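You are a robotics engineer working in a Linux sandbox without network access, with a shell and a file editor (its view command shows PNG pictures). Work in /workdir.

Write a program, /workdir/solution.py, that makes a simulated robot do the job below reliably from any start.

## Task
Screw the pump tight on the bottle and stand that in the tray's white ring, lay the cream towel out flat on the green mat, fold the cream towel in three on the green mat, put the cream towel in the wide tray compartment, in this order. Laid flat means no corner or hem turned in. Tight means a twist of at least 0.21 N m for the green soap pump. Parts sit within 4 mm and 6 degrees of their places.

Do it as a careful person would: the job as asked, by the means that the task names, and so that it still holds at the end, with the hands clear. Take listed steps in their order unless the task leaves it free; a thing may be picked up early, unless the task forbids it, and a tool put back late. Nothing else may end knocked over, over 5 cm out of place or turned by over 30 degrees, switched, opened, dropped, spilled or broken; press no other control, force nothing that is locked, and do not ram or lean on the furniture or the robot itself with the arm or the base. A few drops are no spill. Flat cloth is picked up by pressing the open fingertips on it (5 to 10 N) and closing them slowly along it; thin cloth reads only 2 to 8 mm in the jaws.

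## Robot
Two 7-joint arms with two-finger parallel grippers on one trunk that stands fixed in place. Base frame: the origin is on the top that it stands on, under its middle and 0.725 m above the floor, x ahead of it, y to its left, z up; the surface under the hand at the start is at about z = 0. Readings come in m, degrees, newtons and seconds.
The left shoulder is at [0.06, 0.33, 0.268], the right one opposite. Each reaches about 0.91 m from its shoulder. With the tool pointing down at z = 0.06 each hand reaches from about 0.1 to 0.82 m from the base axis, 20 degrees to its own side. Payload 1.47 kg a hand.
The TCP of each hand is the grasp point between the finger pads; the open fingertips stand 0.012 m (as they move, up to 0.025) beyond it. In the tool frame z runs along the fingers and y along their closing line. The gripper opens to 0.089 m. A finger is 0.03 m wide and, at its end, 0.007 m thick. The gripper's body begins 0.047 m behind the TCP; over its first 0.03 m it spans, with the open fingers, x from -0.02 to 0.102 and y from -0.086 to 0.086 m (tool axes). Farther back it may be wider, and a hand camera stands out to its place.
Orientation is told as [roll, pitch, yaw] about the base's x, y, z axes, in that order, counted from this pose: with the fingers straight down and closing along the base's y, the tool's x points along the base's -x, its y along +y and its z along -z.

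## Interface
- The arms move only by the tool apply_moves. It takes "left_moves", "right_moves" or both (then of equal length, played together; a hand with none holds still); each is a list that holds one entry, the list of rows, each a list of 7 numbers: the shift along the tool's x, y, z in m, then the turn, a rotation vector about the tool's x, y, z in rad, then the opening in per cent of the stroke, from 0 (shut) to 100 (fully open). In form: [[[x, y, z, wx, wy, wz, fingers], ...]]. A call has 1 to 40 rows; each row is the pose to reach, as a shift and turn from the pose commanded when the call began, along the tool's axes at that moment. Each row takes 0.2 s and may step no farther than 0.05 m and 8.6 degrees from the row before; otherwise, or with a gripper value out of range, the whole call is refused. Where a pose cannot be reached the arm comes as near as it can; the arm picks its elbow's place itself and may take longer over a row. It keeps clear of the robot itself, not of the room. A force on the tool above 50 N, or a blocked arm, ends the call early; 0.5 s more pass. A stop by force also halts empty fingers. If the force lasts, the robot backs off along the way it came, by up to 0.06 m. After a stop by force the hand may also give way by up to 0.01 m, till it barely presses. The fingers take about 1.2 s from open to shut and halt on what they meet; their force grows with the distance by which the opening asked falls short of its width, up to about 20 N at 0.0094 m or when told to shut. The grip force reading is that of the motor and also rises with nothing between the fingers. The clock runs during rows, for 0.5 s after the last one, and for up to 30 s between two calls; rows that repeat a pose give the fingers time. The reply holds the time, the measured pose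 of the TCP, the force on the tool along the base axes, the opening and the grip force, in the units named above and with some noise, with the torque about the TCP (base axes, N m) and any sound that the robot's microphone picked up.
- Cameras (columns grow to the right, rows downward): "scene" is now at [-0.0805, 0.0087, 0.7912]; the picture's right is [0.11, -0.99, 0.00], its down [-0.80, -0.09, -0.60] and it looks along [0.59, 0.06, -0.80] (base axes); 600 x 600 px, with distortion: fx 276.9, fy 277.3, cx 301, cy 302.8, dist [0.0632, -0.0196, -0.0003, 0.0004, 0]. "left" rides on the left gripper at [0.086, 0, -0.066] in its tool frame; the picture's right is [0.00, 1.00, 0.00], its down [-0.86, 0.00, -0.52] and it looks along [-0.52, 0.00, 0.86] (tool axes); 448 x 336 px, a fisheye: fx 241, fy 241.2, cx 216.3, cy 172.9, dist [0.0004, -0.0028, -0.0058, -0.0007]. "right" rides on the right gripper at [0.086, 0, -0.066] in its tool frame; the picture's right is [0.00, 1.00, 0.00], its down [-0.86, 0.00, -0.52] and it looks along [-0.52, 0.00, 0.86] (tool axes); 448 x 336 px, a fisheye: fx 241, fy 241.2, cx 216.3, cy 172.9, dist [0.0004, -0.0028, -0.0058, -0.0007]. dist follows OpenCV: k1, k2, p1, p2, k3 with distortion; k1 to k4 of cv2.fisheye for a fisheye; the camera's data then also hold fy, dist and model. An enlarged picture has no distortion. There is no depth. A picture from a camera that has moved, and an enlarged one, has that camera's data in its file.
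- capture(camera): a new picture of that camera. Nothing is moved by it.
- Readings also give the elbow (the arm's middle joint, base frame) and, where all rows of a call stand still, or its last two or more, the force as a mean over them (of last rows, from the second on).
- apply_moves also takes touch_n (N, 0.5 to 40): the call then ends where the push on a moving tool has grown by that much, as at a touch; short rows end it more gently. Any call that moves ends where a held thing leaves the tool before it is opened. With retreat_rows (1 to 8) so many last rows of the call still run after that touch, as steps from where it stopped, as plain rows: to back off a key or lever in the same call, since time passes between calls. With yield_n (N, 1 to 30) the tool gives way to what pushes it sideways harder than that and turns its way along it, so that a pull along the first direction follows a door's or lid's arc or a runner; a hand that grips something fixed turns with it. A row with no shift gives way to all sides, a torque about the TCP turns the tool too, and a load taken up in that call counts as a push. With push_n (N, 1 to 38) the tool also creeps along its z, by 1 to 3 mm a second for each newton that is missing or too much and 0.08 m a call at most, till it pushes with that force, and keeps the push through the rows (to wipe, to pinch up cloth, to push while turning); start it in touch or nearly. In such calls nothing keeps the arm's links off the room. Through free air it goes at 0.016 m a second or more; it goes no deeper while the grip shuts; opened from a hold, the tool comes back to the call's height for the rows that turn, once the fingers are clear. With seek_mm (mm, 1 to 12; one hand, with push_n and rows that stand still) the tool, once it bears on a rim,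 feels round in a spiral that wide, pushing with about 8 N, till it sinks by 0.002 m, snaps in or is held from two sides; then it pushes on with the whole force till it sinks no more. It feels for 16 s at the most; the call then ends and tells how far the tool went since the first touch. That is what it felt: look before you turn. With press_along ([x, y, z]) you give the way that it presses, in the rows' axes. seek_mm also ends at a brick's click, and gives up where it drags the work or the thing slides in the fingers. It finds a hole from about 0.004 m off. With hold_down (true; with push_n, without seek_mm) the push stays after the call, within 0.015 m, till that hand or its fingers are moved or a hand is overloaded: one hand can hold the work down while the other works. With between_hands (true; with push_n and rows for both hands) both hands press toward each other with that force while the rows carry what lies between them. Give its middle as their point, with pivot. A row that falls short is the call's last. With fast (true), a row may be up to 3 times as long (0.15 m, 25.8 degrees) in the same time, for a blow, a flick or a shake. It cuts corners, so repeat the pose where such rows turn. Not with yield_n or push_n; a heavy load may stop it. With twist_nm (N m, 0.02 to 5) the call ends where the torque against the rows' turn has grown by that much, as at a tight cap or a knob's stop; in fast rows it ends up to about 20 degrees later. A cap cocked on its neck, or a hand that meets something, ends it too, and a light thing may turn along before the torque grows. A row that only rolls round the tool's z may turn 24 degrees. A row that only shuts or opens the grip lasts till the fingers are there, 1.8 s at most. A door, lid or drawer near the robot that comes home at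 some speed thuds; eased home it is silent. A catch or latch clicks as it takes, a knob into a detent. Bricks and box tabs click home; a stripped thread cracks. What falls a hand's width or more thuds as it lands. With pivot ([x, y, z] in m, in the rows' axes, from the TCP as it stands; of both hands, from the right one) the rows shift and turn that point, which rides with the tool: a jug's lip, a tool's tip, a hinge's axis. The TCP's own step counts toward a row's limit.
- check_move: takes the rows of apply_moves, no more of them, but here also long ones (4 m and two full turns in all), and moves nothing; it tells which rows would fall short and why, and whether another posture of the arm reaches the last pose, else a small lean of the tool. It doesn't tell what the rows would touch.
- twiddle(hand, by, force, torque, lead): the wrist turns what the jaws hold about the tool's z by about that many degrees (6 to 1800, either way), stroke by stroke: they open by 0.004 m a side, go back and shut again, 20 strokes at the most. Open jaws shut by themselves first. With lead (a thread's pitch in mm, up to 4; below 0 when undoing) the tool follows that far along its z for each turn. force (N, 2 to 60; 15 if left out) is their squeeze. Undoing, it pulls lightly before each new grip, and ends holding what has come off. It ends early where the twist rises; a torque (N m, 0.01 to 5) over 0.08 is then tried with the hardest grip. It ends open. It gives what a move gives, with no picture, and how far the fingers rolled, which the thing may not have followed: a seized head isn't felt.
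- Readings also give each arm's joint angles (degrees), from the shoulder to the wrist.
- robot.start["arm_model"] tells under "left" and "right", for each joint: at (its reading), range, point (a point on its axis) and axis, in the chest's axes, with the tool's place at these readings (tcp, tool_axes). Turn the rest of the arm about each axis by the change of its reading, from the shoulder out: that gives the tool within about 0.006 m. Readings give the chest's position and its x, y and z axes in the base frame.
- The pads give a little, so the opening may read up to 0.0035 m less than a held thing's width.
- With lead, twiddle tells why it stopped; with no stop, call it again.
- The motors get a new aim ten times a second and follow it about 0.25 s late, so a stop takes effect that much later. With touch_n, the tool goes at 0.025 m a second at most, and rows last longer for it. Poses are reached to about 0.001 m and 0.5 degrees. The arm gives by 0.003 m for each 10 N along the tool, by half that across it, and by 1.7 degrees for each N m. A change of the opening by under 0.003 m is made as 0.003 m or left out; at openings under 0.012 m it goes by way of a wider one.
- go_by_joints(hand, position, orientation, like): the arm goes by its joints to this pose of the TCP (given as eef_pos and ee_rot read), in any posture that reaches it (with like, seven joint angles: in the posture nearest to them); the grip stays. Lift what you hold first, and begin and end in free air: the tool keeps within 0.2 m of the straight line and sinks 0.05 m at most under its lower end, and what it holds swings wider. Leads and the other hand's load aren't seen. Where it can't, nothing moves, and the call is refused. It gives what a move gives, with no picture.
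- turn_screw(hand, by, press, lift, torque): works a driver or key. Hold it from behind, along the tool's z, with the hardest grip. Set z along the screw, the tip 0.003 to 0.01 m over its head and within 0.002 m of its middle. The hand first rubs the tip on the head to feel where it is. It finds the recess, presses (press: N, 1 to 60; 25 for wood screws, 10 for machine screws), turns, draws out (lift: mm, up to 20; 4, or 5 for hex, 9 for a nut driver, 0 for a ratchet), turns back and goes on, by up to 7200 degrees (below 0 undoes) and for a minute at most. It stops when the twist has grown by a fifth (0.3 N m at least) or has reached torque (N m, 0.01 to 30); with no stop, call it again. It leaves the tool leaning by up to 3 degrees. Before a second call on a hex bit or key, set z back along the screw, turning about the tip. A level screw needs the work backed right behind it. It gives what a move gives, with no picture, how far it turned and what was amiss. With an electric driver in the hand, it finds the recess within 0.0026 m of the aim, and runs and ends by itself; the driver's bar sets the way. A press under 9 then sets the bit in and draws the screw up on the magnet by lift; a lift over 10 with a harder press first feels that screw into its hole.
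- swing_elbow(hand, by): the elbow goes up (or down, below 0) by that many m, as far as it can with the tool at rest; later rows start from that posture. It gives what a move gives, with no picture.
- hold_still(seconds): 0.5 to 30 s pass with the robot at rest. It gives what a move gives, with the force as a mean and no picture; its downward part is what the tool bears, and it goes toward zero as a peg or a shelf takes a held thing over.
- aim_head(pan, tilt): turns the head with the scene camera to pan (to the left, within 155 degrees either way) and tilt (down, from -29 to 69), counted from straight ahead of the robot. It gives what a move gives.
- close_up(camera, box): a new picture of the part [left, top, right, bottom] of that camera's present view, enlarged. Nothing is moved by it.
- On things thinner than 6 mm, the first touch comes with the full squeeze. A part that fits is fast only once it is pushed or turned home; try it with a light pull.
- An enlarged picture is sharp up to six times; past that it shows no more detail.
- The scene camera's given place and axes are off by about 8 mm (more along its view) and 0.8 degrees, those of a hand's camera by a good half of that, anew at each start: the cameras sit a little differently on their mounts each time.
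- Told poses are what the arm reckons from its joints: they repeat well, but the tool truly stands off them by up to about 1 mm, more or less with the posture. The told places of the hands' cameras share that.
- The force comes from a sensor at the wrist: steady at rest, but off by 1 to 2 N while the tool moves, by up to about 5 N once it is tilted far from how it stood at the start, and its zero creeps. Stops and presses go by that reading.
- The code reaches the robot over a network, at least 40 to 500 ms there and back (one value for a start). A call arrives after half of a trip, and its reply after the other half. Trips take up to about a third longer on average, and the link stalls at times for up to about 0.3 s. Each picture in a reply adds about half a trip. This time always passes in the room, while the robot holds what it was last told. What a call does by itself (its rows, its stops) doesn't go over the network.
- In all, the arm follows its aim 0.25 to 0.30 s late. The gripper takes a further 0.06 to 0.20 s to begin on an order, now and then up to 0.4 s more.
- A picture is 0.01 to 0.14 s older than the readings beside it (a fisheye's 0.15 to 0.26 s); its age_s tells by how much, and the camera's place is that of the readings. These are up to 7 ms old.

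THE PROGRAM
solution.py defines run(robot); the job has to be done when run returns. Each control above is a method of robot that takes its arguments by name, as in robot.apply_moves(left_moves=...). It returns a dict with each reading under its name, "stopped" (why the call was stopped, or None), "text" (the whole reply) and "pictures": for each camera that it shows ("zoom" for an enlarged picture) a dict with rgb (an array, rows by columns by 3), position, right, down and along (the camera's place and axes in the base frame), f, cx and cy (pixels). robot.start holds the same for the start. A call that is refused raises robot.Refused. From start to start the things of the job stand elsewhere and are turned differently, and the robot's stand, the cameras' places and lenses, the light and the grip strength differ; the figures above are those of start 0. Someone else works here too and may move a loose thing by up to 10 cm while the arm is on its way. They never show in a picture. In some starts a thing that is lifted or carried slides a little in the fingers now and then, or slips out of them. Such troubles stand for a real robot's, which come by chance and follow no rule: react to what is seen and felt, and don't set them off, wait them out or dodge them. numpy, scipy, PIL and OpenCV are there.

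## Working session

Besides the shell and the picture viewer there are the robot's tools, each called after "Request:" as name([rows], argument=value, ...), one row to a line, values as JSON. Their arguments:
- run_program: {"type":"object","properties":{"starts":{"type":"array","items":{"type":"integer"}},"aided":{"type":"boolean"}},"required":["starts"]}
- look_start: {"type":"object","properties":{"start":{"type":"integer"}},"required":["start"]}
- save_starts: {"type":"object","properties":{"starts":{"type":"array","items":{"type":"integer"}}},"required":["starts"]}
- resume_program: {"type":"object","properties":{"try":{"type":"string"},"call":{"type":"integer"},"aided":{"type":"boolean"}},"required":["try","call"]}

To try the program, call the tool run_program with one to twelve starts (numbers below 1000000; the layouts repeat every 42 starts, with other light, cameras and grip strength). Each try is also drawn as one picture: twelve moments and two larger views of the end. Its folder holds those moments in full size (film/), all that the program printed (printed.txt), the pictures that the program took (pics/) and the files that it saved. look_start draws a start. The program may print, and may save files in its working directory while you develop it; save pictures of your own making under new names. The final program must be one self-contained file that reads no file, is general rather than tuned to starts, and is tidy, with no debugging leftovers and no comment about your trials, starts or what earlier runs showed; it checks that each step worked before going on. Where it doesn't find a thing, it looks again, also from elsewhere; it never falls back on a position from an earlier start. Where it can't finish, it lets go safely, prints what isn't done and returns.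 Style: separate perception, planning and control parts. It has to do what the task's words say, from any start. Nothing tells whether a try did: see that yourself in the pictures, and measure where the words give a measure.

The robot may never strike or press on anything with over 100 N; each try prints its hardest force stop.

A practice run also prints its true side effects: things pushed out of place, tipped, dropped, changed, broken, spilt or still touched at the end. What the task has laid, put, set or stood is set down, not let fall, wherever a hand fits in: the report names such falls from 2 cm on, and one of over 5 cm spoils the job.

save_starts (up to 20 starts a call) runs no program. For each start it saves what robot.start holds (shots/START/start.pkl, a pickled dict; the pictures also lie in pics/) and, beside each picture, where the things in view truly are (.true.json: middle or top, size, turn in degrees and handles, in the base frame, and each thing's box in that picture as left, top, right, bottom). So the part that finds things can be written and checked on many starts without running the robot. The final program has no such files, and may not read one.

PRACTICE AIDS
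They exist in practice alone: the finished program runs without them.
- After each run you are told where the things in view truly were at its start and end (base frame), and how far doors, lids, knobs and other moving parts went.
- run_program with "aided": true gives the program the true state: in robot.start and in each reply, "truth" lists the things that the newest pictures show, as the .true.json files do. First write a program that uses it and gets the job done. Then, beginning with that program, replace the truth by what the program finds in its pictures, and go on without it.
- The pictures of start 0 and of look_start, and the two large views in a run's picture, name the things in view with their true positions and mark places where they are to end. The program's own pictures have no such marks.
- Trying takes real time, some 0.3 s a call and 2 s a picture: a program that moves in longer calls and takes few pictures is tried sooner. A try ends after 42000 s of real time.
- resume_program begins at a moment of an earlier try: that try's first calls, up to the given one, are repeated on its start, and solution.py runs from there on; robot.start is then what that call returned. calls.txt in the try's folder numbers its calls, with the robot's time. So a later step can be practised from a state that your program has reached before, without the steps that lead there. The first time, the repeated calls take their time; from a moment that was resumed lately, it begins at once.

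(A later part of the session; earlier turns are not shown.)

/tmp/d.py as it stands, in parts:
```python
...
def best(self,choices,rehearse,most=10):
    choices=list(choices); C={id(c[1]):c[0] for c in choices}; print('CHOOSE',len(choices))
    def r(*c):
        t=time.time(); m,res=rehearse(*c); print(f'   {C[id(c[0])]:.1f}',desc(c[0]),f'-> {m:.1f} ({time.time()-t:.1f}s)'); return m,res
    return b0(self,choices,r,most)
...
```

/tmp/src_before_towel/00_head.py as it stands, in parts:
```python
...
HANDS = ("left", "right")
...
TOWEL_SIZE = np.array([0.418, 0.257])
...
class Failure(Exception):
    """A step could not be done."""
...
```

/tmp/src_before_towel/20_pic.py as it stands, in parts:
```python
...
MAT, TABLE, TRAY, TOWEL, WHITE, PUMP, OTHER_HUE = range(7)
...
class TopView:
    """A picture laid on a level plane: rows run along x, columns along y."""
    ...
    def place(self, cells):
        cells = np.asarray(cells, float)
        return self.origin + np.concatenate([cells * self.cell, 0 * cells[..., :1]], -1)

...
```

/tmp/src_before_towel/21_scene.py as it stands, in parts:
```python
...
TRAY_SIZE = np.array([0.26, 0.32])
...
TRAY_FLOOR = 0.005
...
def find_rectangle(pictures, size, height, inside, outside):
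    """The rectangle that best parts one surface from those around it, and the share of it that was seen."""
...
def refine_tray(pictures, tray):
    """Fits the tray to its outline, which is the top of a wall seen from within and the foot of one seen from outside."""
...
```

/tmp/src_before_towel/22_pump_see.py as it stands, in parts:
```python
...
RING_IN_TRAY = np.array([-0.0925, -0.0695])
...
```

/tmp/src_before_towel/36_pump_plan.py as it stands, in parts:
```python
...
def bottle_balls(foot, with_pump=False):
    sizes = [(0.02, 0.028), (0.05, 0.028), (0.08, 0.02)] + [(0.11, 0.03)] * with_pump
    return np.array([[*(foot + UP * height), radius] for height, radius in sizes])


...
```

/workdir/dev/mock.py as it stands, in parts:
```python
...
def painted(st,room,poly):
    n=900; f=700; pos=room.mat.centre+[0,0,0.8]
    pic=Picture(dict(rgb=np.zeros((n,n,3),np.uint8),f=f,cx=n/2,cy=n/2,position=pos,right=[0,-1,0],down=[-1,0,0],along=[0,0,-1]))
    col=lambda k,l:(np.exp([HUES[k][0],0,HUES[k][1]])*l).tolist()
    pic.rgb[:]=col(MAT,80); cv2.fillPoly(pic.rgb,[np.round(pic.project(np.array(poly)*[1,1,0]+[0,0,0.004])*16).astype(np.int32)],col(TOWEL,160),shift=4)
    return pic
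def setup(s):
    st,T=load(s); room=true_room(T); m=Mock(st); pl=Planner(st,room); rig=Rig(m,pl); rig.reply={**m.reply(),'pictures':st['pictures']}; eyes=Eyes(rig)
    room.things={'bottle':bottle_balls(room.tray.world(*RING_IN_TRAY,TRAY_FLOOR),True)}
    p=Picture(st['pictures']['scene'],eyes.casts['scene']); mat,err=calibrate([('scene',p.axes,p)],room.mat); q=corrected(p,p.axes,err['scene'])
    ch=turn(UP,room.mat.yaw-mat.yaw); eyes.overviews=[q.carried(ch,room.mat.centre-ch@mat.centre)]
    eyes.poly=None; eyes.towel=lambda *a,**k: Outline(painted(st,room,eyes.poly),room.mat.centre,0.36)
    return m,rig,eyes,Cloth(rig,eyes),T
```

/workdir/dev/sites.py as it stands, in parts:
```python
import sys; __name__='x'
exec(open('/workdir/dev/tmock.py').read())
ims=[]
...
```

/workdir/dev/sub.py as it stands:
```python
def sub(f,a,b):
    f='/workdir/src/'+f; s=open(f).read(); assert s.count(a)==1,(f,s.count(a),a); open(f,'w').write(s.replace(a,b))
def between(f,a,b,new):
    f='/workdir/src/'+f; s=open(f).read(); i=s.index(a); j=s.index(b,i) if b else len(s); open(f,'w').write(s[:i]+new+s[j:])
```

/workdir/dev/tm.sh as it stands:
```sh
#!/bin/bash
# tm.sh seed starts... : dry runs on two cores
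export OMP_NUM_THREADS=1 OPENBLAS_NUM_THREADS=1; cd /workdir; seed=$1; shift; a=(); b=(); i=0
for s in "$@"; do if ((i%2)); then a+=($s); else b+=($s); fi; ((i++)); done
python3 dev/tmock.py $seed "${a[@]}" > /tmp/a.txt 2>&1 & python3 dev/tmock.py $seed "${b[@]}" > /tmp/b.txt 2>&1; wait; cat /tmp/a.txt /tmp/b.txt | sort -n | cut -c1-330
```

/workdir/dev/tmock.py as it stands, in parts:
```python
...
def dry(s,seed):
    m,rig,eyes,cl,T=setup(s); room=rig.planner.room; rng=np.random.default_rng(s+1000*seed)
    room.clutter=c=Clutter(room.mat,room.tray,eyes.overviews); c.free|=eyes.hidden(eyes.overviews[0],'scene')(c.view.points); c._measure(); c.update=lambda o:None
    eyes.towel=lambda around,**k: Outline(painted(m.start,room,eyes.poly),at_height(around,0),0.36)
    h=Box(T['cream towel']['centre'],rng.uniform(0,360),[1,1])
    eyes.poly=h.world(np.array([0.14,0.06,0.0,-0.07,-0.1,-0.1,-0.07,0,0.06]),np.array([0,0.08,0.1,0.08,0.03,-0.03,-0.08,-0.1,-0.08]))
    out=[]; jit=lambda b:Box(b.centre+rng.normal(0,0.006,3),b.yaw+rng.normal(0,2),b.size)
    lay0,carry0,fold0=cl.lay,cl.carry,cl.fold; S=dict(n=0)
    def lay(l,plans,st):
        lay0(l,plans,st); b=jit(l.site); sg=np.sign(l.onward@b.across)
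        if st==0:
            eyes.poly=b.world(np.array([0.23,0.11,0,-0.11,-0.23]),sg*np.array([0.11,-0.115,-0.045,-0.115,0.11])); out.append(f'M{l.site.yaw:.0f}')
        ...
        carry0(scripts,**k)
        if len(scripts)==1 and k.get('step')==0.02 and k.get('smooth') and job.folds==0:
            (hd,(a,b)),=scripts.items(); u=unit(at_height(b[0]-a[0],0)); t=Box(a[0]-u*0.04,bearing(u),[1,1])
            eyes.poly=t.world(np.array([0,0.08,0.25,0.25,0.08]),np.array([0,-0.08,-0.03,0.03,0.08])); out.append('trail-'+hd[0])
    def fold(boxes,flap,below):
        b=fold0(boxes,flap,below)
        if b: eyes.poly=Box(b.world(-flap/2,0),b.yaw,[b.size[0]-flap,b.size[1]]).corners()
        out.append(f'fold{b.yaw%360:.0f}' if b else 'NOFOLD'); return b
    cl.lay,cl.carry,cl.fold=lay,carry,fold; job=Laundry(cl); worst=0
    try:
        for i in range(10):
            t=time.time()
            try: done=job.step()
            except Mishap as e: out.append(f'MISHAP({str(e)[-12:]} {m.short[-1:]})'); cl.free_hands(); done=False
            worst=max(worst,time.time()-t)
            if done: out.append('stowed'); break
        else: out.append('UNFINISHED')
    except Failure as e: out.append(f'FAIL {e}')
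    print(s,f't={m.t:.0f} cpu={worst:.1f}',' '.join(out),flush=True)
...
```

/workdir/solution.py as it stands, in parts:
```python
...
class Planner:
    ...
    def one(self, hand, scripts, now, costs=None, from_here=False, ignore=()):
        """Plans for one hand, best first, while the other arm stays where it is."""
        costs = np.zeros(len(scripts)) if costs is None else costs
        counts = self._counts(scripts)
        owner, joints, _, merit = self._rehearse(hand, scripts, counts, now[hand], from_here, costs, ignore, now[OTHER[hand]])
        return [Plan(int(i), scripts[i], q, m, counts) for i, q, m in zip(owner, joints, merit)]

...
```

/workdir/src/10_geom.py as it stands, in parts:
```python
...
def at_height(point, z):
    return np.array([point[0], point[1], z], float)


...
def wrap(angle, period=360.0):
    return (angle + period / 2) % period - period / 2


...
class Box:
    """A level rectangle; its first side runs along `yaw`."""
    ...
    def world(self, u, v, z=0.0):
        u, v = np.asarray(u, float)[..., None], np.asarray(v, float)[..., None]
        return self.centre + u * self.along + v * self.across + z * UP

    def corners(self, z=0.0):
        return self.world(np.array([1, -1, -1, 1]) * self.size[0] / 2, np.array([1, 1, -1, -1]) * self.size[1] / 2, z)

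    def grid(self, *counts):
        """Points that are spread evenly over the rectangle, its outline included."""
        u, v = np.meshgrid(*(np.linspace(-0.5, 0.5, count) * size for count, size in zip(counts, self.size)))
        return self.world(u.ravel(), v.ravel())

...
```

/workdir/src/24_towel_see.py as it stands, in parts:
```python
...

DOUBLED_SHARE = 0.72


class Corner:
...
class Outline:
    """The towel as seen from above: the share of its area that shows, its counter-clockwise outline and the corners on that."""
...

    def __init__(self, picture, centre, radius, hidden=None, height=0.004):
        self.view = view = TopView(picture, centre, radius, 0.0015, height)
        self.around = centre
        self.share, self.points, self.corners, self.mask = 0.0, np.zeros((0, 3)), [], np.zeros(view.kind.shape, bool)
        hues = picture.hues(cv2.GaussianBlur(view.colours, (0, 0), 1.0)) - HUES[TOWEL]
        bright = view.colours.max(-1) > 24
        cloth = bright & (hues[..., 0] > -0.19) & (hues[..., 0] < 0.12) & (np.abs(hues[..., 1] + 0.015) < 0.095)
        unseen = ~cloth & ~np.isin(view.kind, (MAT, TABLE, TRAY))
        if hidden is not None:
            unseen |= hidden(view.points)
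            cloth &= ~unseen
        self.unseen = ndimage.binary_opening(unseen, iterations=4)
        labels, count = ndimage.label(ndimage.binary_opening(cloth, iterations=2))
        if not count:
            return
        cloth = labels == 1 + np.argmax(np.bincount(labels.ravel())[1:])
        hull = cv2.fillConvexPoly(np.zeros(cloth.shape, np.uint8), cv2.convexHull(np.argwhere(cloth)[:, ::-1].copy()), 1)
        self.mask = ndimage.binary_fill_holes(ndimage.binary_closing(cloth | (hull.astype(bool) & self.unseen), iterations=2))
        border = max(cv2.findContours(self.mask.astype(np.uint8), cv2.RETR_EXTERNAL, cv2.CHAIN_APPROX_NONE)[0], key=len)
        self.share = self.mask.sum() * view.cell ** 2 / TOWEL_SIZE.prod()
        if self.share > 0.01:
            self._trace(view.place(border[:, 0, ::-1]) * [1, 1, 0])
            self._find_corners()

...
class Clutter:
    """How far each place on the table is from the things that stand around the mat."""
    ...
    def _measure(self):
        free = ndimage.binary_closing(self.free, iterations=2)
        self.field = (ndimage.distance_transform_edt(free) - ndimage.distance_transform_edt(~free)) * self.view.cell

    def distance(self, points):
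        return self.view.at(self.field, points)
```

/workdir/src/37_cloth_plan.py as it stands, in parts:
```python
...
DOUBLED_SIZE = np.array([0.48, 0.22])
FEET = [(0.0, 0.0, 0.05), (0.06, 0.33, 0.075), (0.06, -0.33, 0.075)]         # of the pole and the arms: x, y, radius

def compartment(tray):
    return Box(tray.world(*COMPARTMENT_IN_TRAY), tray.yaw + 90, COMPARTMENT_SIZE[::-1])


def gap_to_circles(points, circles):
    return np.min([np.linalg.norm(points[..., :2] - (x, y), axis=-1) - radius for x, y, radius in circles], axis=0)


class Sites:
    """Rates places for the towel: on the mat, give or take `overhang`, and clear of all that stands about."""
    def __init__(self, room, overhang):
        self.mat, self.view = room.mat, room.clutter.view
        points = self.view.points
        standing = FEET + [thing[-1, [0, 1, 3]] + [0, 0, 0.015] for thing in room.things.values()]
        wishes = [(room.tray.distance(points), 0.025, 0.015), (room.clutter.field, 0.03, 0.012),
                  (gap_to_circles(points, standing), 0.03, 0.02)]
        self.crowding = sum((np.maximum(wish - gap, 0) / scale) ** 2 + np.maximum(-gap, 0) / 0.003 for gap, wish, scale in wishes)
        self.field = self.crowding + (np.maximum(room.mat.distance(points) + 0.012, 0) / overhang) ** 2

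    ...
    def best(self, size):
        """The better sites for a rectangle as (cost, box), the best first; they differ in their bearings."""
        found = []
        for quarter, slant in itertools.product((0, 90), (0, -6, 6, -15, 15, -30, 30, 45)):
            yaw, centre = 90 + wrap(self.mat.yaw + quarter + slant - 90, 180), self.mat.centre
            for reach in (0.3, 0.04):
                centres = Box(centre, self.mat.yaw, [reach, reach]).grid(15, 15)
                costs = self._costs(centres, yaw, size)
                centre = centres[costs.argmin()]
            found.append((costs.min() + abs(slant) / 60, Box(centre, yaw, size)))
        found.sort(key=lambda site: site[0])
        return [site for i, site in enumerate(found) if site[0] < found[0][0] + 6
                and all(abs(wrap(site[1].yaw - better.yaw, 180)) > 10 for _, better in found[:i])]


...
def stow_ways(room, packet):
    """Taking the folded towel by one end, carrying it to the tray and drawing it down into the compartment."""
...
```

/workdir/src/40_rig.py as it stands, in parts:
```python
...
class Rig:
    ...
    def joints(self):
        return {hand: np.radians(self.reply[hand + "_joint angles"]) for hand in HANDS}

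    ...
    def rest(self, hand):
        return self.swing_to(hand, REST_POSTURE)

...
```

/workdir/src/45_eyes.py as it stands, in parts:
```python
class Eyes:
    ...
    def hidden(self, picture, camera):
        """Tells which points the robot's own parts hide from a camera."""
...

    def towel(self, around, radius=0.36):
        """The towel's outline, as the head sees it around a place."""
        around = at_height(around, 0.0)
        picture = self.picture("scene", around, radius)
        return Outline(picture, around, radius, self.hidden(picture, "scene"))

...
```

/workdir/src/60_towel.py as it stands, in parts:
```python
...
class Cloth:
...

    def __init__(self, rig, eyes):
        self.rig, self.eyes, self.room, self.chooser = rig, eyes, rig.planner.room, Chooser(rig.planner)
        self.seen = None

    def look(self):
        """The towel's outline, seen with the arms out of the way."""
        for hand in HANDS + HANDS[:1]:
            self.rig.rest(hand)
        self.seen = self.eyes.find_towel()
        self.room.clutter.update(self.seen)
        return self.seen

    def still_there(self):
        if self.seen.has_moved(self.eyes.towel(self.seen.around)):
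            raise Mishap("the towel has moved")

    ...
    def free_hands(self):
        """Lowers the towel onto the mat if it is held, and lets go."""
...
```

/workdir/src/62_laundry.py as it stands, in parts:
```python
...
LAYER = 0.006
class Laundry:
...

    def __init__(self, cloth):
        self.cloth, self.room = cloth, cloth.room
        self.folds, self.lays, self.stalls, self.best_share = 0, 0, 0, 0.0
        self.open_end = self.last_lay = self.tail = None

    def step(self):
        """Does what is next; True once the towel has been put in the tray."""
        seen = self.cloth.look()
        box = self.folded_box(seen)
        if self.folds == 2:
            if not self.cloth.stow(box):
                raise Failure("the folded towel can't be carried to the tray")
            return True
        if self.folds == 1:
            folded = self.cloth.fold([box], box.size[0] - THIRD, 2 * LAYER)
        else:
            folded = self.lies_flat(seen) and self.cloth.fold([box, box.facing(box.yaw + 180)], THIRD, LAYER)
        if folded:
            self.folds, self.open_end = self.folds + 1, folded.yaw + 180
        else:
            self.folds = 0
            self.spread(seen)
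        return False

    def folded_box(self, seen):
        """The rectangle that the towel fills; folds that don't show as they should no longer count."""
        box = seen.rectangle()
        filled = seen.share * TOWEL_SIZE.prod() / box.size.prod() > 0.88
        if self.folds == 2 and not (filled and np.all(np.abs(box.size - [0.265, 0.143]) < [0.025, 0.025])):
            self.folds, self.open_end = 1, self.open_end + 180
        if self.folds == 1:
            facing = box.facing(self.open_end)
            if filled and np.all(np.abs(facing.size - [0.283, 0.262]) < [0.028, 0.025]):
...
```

View /tmp/s1.png

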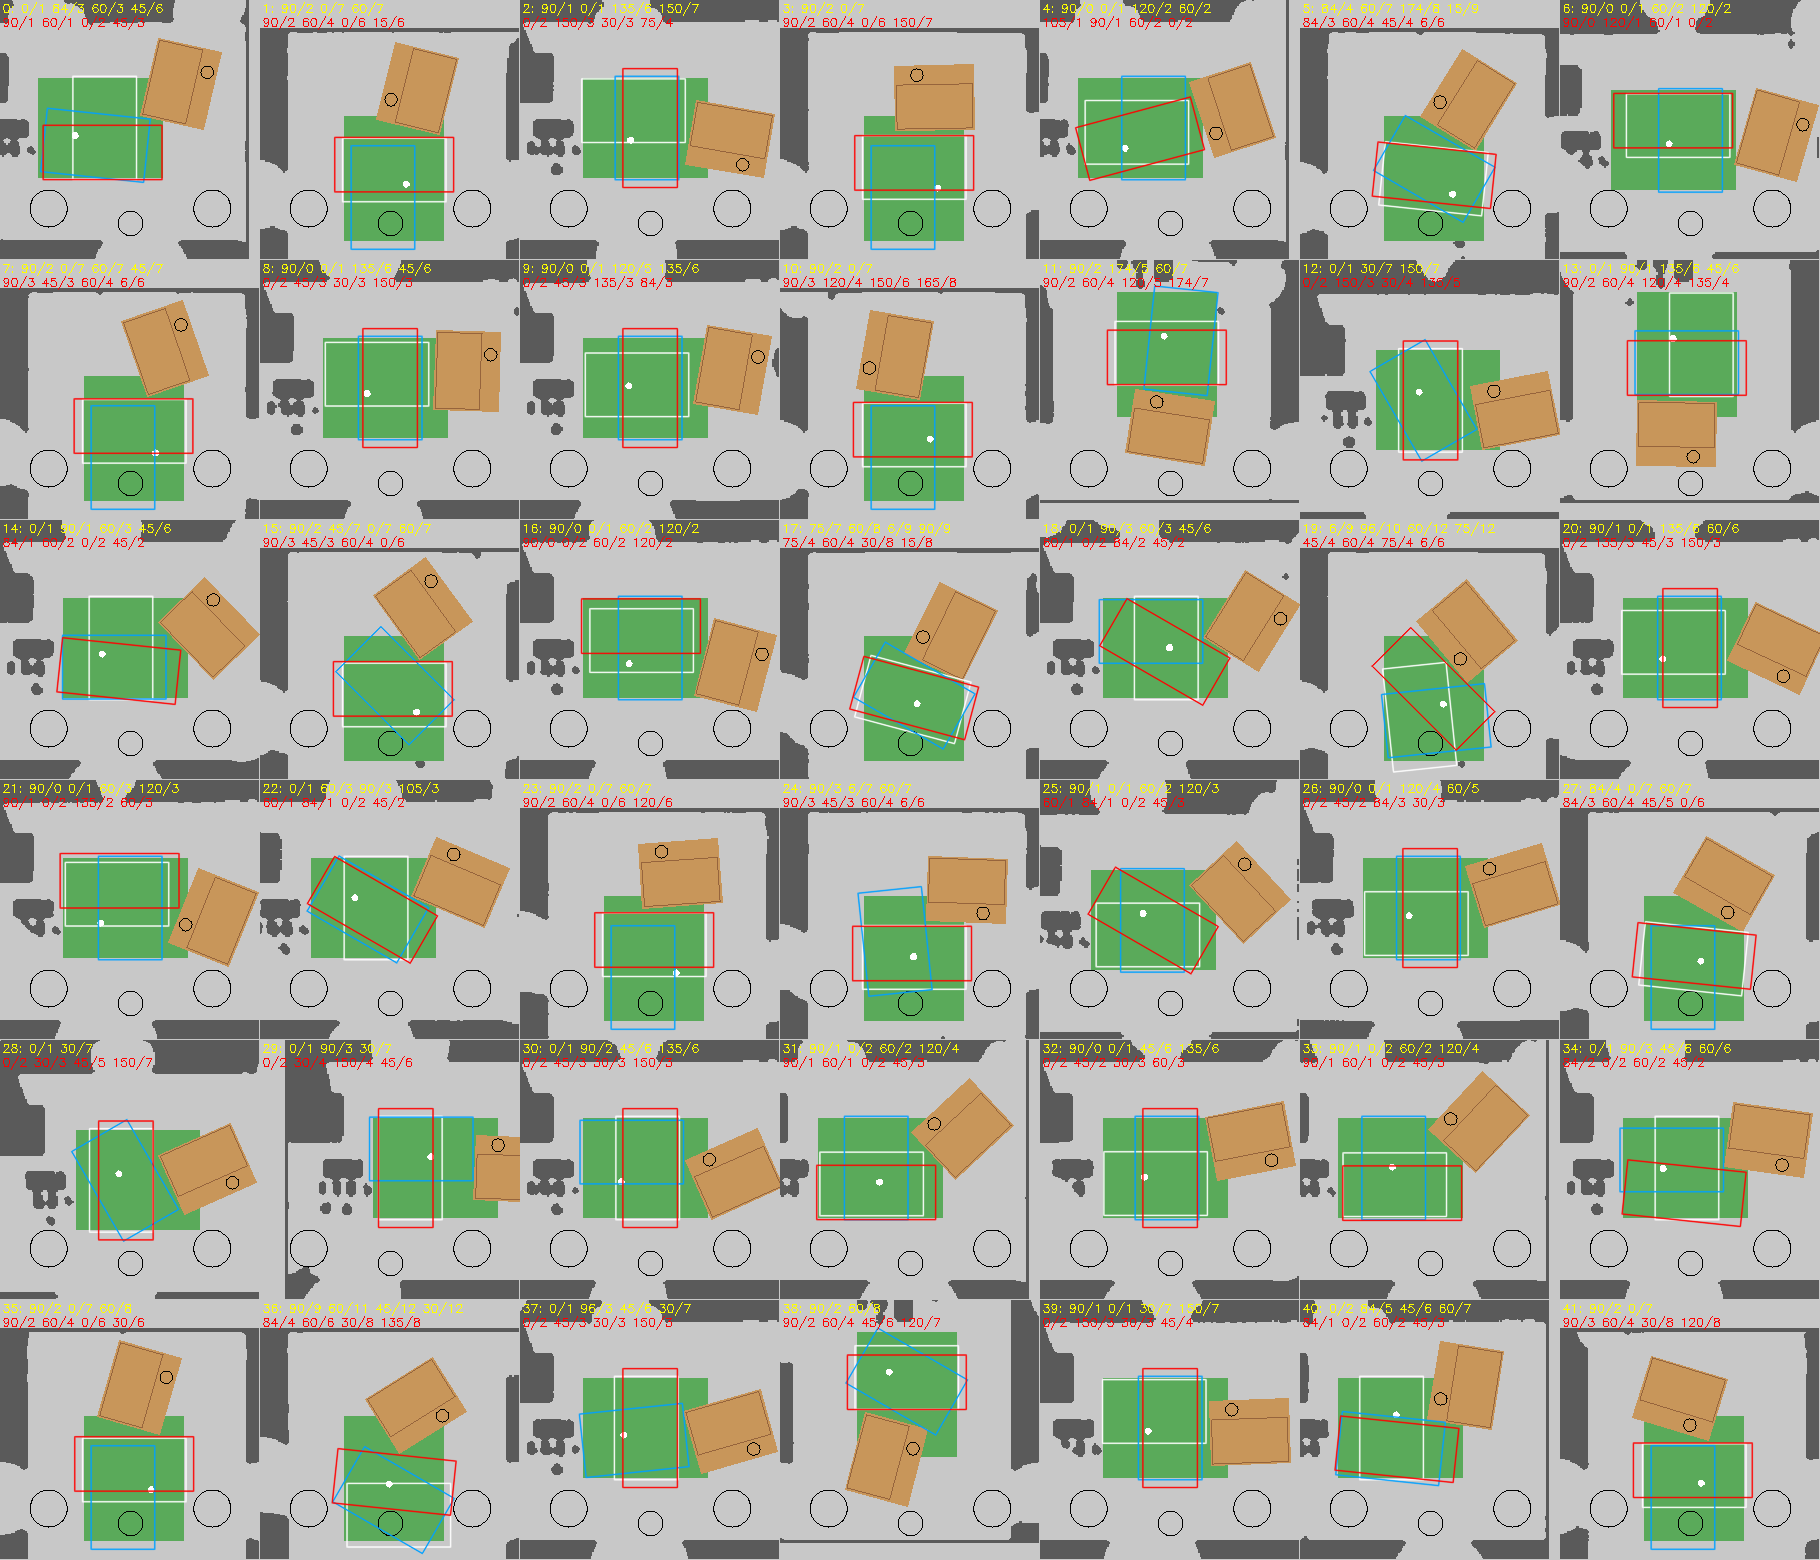

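```bash
cd /workdir; head -3 runs/021_start*/log.txt | head -12; ls runs | tail -14; grep -n "def oriented_tray" -A8 src/*.py; grep -n "def green_spots" -A14 src/*.py; grep -n "COMPARTMENT\|RING_IN_TRAY\|^COLLAR" src/22*.py src/36*.py; cat dev/off.py | head -40
```

```text
==> runs/021_start0/log.txt <==
/workdir/runs/021_start0
#1 go_by  t=3.7/10 l p=[0.3612,0.3293,0.3988] r=[-0.2,0.1,-179.8] F=[0.3,-0.1,0.0] T=[0.02,0.04,0.0] g=0.0888/0.1
#2 capture {'camera': 'left'}

==> runs/021_start11/log.txt <==
/workdir/runs/021_start11
#1 go_by  t=2.4/9 l p=[0.3611,0.3303,0.3989] r=[-0.1,-0.1,65.3] F=[0.3,0.2,-0.4] T=[-0.02,0.04,0.0] g=0.0887/0.1
#2 go_by  t=5.5/19 l p=[0.3611,0.3302,0.3988] r=[-0.1,-0.1,180.0] F=[0.0,0.2,-0.1] T=[-0.04,0.01,0.0] g=0.0887/0.1

==> runs/021_start12/log.txt <==
/workdir/runs/021_start12
020_start3
020_start36
021_start0
021_start11
021_start12
021_start17
021_start28
021_start29
021_start35
021_start38
021_start43
021_start52
021_start63
021_start80
src/22_pump_see.py:142:def oriented_tray(tray, ring):
src/22_pump_see.py-143-    """The tray turned so that its wide compartment lies along its first axis, and set by its ring."""
src/22_pump_see.py-144-    yaw = tray.yaw + (180 if tray.local(ring)[0] > 0 else 0)
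src/22_pump_see.py-145-    return Box(Box(ring, yaw, tray.size).world(*-RING_IN_TRAY), yaw, tray.size)
src/22_pump_see.py-146-
src/22_pump_see.py-147-
src/22_pump_see.py:107:def green_spots(picture, centre, radius):
src/22_pump_see.py-108-    """Where there are green patches of about the pump's size, the nearest to the centre first."""
src/22_pump_see.py-109-    view = TopView(picture, centre, radius, 0.002, 0.02)
src/22_pump_see.py-110-    green = ndimage.binary_opening(view.kind == PUMP)
src/22_pump_see.py-111-    labels, count = ndimage.label(ndimage.binary_dilation(green, iterations=6))
src/22_pump_see.py-112-    patches = [view.points[green & (labels == k + 1)] for k in range(count)]
src/22_pump_see.py-113-    spots = [patch.mean(0) for patch in patches if 2.5e-4 < len(patch) * view.cell ** 2 < 6e-3]
src/22_pump_see.py-114-    return sorted(spots, key=lambda spot: np.linalg.norm(spot - centre))
src/22_pump_see.py-115-
src/22_pump_see.py-116-
src/22_pump_see.py-117-def find_circles(picture, centre, reach, circles):
src/22_pump_see.py-118-    """Where white circles stand one above the other within reach of a point, and how plainly they show."""
src/22_pump_see.py-119-    neutral = picture.rgb / np.exp([picture.cast[0], 0.0, picture.cast[1]])
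src/22_pump_see.py-120-    light = cv2.GaussianBlur(np.log(neutral.min(-1) + 10).astype(np.float32), (0, 0), 0.7)
src/22_pump_see.py-121-    spokes = np.array([heading(yaw) for yaw in range(0, 360, 15)])
src/22_pump_see.py:16:COLLAR_RADIUS = 0.0145
src/22_pump_see.py:23:RING_IN_TRAY = np.array([-0.0925, -0.0695])
src/22_pump_see.py:24:COMPARTMENT_IN_TRAY = np.array([0.035, 0.0])
src/22_pump_see.py:25:COMPARTMENT_SIZE = np.array([0.178, 0.306])
src/22_pump_see.py:145:    return Box(Box(ring, yaw, tray.size).world(*-RING_IN_TRAY), yaw, tray.size)
src/36_pump_plan.py:3:COLLAR_ON_RIM = 0.0985          # heights of the collar's middle over the floor that the bottle stands on
src/36_pump_plan.py:4:COLLAR_ON_THREAD = 0.092
src/36_pump_plan.py:5:COLLAR_SEATED = 0.088
src/36_pump_plan.py:6:COLLAR_IN_SIGHT = 0.2
# offline helper: loads the library
import glob,pickle,json,sys
src=''.join(open(f).read() for f in sorted(glob.glob('/workdir/src/[0-8]*.py')))
exec(compile(src,'lib','exec'),globals())
np.set_printoptions(precision=4,suppress=True,linewidth=200)
def load(s):
    st=pickle.load(open(f'/workdir/shots/{s}/start.pkl','rb')); T={}
    for f in sorted(glob.glob(f'/workdir/shots/{s}/pics/*.true.json')):
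        d=json.load(open(f))
        for t in (d if isinstance(d,list) else d.get('things',d.get('truth',[]))): T[t['name']]=t
    return st,T
def true_room(T):
    room=Room()
    room.mat=Box(T['green mat']['top'],T['green mat']['yaw'],T['green mat']['size'])
    t=T['washstand tray']; room.tray=Box(t['centre'],t['yaw'],t['size'][:2])
    if 'ribbed bottle' in T:
        c=T['ribbed bottle']['centre']; room.things['bottle']=np.array([[c[0],c[1],z,r] for z,r in((0.025,0.028),(0.055,0.028),(0.085,0.018))])
    return room
def why(arm,room,q):
    b=arm.balls(q); radii, elbow, wrist, hand = BALL_RADII, FIRST_ELBOW_BALL, FIRST_WRIST_BALL, FIRST_HAND_BALL
    return dict(wrist_base=ball_gaps(b[:, wrist:], radii[wrist:], b[:, :elbow], radii[:elbow]),
      hand_fore=ball_gaps(b[:, hand:], radii[hand:], b[:, elbow:wrist + 2], radii[elbow:wrist + 2]) + 0.01,
      pole=ball_gaps(b[:, 4:], radii[4:], POLE_BALLS[:, :3], POLE_BALLS[:, 3]),room=room.gap(b),joints=arm.room_in_joints(q))
def loadpic(f,fix=True):
    d=pickle.load(open(f,'rb')); p=Picture(d['pic']); p=Picture(d['pic'],colour_cast([p])); T=d['truth']
    if fix:
        room=true_room(T); mat,err=calibrate([(d['camera'],p.axes,p)],room.mat); p=corrected(p,p.axes,err[d['camera']])
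        ch=turn(UP,room.mat.yaw-mat.yaw); p=p.carried(ch,room.mat.centre-ch@mat.centre)
    return p,T
def draw_outline(o,scale=0.6):
    im=np.clip(o.view.colours*1.4,0,255).astype(np.uint8)[:,:,::-1].copy()
    f=lambda P:tuple(int(round(v)) for v in((np.asarray(P)[:2]-o.view.origin[:2])/o.view.cell)[::-1])
    im[o.unseen]=im[o.unseen]//2+np.array([100,0,0],np.uint8)
    for q in o.points[::2]: cv2.circle(im,f(q),0,(0,255,255),-1)
    for c in o.corners: cv2.line(im,f(c.point),f(c.point+heading(c.inward)*0.025),(0,0,255),2)
    for h in o.hems()[:1]: cv2.line(im,f(h.corners[0].point),f(h.corners[1].point),(0,255,0),1)
    im=im[::-1,::-1].copy(); n=len(im)
    for c in o.corners:
        x,y=f(c.point); cv2.putText(im,f'{c.fault:.1f}',(n-x,n-y),0,0.6,(255,255,255),2)
    return im
```

```bash
cd /workdir; cat > /tmp/p.py <<'EOF'
exec(open('/workdir/dev/sub.py').read())
sub('37_cloth_plan.py','''                  (gap_to_circles(points, standing), 0.03, 0.02)]''','''                  (gap_to_circles(points, standing), 0.03, 0.02), (points[..., 0], 0.06, 0.02)]''')
sub('37_cloth_plan.py','''            for reach in (0.3, 0.04):
                centres = Box(centre, self.mat.yaw, [reach, reach]).grid(15, 15)''','''            for reach in (0.4, 0.05):
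                centres = Box(centre, self.mat.yaw, [reach, reach]).grid(17, 17)''')
sub('37_cloth_plan.py','FEET = [(0.0, 0.0, 0.05)','FEET = [(0.0, 0.0, 0.052)')
between('45_eyes.py','    def towel(self, around',None,'''    def follow_tray(self):
        """Looks whether the tray is still where it was, and takes its new place if not."""
        room, pictures = self.room, [self.picture("scene")]
        tray, seen = find_rectangle(pictures, TRAY_SIZE, 0.012, TRAY, [MAT, TABLE])
        tray = refine_tray(pictures, Box(tray.centre, room.tray.yaw + wrap(tray.yaw - room.tray.yaw, 180), TRAY_SIZE))
        if seen > 0.5 and np.linalg.norm(tray.corners() - room.tray.corners(), axis=1).max() > 0.012:
            room.tray = tray
            room.things["bottle"] = bottle_balls(tray.world(*RING_IN_TRAY, TRAY_FLOOR), True)

    def towel(self, around, height=0.004):
        """The towel's outline, as the head sees it around a place."""
        around = at_height(around, 0.0)
        picture = self.picture("scene", around, TOWEL_VIEW)
        return Outline(picture, around, self.hidden(picture, "scene"), height)

    def find_towel(self, first, height):
        """Looks for the towel at a place, then round about, and has it in the middle of the view."""
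        mat, tray = self.room.mat, self.room.tray
        for around in (first, mat.centre, tray.centre, *mat.grid(2, 2)):
            seen = self.towel(around, height)
            if seen.share > 0.08:
                middle = seen.points.mean(0)
                return seen if np.linalg.norm(middle - around) < 0.15 else self.towel(middle, height)
        raise Failure("the towel is nowhere to be seen")


''')
sub('24_towel_see.py','DOUBLED_SHARE = 0.72\n','DOUBLED_SHARE = 0.72\nTOWEL_VIEW = 0.36\n')
sub('24_towel_see.py','''    def __init__(self, picture, centre, radius, hidden=None, height=0.004):
        self.view = view = TopView(picture, centre, radius, 0.0015, height)
        self.around = centre''','''    def __init__(self, picture, centre, hidden=None, height=0.004):
        self.view = view = TopView(picture, centre, TOWEL_VIEW, 0.0015, height)
        self.around, self.height = centre, height''')
sub('60_towel.py','''    def look(self):''','''    def look(self, around, height):''')
sub('60_towel.py','self.eyes.find_towel()','self.eyes.find_towel(around, height)')
sub('60_towel.py','self.eyes.towel(self.seen.around)','self.eyes.towel(self.seen.around, self.seen.height)')
sub('60_towel.py','''        self.seen = None
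''','''        self.seen = None
        self.room.clutter = Clutter(self.room.mat, self.room.tray, eyes.overviews)
''')
between('62_laundry.py','    def __init__','        if self.folds == 1:\n            folded','''    def __init__(self, cloth):
        self.cloth, self.room = cloth, cloth.room
        self.folds, self.lays, self.stalls, self.best_share = 0, 0, 0, 0.0
        self.open_end = self.last_lay = self.tail = None
        self.carried = False

    def run(self):
        for _ in range(24):
            try:
                if self.step():
                    return
            except Mishap as mishap:
                print("trying the towel again:", mishap)
                self.cloth.free_hands()
        raise Failure("the towel could not be laid flat, folded and stowed")

    def step(self):
        """Does what is next; True once the folded towel is seen to lie in the compartment."""
        room = self.room
        seen = self.cloth.look((compartment(room.tray) if self.carried else room.mat).centre,
                               LAYER * (0.7 + 0.6 * self.folds) + TRAY_FLOOR * self.carried)
        box = self.folded_box(seen)
        if self.folds == 2:
            if self.carried and compartment(room.tray).distance(seen.points).max() < 0.012:
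                return True
            self.cloth.eyes.follow_tray()
            self.carried = True
            if not self.cloth.stow(box):
                raise Failure("the folded towel can't be carried to the tray")
            return False
        self.carried = False
''')
EOF
python3 /tmp/p.py
sed -i 's/Outline(painted(m.start,room,eyes.poly),at_height(around,0),0.36)/Outline(painted(m.start,room,eyes.poly),at_height(around,0))/; s/eyes.towel=lambda around,\*\*k:/eyes.follow_tray=lambda:None; eyes.towel=lambda around,*a:/' dev/tmock.py
sed -i 's/room.mat.centre,0.36)/room.mat.centre)/; s/n=900; f=700; pos=room.mat.centre+\[0,0,0.8\]/n=1100; f=700; pos=at_height(np.mean(poly,0),0.8)/' dev/mock.py
python3 - <<'EOF'
f='/workdir/dev/tmock.py'; s=open(f).read()
s=s.replace("    cl.lay,cl.carry,cl.fold=lay,carry,fold;","""    stow0=cl.stow
    def stow(p):
        r=stow0(p); c=compartment(room.tray); eyes.poly=Box(c.centre,c.yaw,p.size).corners(); out.append('stow'); return r
    cl.stow=stow
    cl.lay,cl.carry,cl.fold=lay,carry,fold;""").replace("range(10)","range(12)")
open(f,'w').write(s)
EOF
time dev/tm.sh 0 0 17 19 36 5 27 40 4 14 22
```

```text
0 t=366 cpu=11.7 trail-r M90 s(27>-6 m10.3) L(83>60 m11.0 off19 tr8 cl29) fold239 NOFOLD trail-l M90 s(27>-6 m10.3 off28 tr14 cl29) fold87 fold267 stow stowed
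4 t=238 cpu=8.6 trail-l M90 s(25>0 m10.1) L(87>90 m8.8 off-32 tr26 cl42) fold91 fold271 stow stowed
5 t=247 cpu=9.1 trail-r M84 s(24>-15 m8.6) L(76>60 m6.4 off45 tr10 cl89) fold243 fold63 stow stowed
14 t=246 cpu=10.7 trail-l M84 s(145>90 m9.6) L(2>90 m9.5 off7 tr13 cl34) fold95 fold275 stow stowed
17 t=220 cpu=14.1 trail-l M75 s(189>150 m9.8) L(66>75 m8.2 off41 tr-9 cl160) fold259 fold79 stow FAIL the folded towel can't be carried to the tray
19 t=546 cpu=12.8 trail-l M75 s(14>120 m7.2) s(121>150 m9.4 off70 tr-13 cl77) fold239 NOFOLD trail-l M75 s(11>120 m7.2 off100 tr1 cl130) s(123>150 m9.5 off70 tr-13 cl77) fold240 NOFOLD trail-l M60 s(-3>120 m7.2 off100 tr1 cl130) fold28 NOFOLD trail-l M75 UNFINISHED
22 t=239 cpu=9.4 trail-l M84 s(25>90 m10.4) s(89>90 m10.7 off9 tr17 cl141) fold2 fold182 stow stowed
27 t=250 cpu=8.9 trail-l M84 s(24>-15 m8.6) L(67>84 m8.4 off28 tr4 cl224) fold264 fold84 stow stowed
36 t=218 cpu=11.3 trail-l M90 s(154>120 m8.6) L(28>84 m6.4 off24 tr-7 cl172) fold82 fold262 stow FAIL the folded towel can't be carried to the tray
40 t=238 cpu=8.8 trail-r M84 s(20>-6 m10.3) L(75>0 m8.3 off9 tr19 cl124) fold179 fold359 stow stowed
real	3m32.730s
user	5m40.123s
sys	0m5.444s
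```

```bash
cd /workdir; cat /tmp/d.py; cat > /tmp/d2.py <<'EOF'
import sys; __name__='x'
exec(open('/workdir/dev/tmock.py').read())
for s in map(int,sys.argv[1:]):
    m,rig,eyes,cl,T=setup(s); room=rig.planner.room; c=room.clutter
    c.free|=eyes.hidden(eyes.overviews[0],'scene')(c.view.points); c._measure()
    for h in HANDS: rig.rest(h)
    cost,site=Sites(room,0.025).best(TOWEL_SIZE)[0]
    packet=Box(site.centre,90+wrap(site.yaw,180),[0.265,0.143]); print(s,packet.centre,packet.yaw,'comp',compartment(room.tray).centre,compartment(room.tray).yaw)
    ways=stow_ways(room,packet); print(len(ways))
    for hand in HANDS:
        for n in range(2,11):
            pl=rig.planner.one(hand,[w.poses[:n] for w in ways],rig.joints())
            print(hand,n,len(pl),sorted({int(p.index)//len(ways)*0+int(p.index)*4//len(ways) for p in pl}),[round(p.merit,1) for p in pl[:1]],ways[0].poses[n-1][0].round(2))
EOF
python3 /tmp/d2.py 17 36
```

```text
import sys; A=sys.argv[1:]; __name__='x'
exec(open('/workdir/dev/tmock.py').read())
b0=Chooser._best
def desc(x):
    if isinstance(x,Lay): return f"Lay {x.first_yaw:.0f}>{x.first_yaw+x.swivel:.0f} {x.site.size} from "+' '.join(str(x.points[h][:2].round(2)) for h in HANDS)+' start '+' '.join(str(x.track(h)[-4][0].round(2)) for h in HANDS)+' end '+' '.join(str(x.track(h)[-1][0][:2].round(2)) for h in HANDS)
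    if isinstance(x,Trail): return f'Trail {x.hand} {x.site.centre[:2].round(2)} {x.site.yaw:.0f}'
    return f'Box {x.centre[:2].round(2)} {x.yaw:.0f}'
def best(self,choices,rehearse,most=10):
    choices=list(choices); C={id(c[1]):c[0] for c in choices}; print('CHOOSE',len(choices))
    def r(*c):
        t=time.time(); m,res=rehearse(*c); print(f'   {C[id(c[0])]:.1f}',desc(c[0]),f'-> {m:.1f} ({time.time()-t:.1f}s)'); return m,res
    return b0(self,choices,r,most)
Chooser._best=best
am=Mock.apply_moves
def apply(s,**k):
    r=am(s,**k)
    if r['text']: print('  SHORT',{h:np.degrees(s.q[h]).round().tolist() for h in HANDS},s.short[-1])
    return r
Mock.apply_moves=apply
t0=Cloth.take
def take(s,plans,p):
    print('   plan',{h:(np.degrees(s.rig.planner.arms[h].room_in_joints(q.joints).min()).round(1).item(),np.degrees(q.joints[[0,-1]]).round().astype(int).tolist()) for h,q in plans.items()}); t0(s,plans,p)
Cloth.take=take
dry(int(A[0]),0)
17 [ 0.1831 -0.0087  0.    ] 165.0 comp [ 0.4357 -0.1955  0.    ] -26.0
0Traceback (most recent call last):
  File "/tmp/d2.py", line 12, in <module>
    pl=rig.planner.one(hand,[w.poses[:n] for w in ways],rig.joints())
  File "lib", line 906, in one
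  File "lib", line 867, in _counts
IndexError: list index out of range
```

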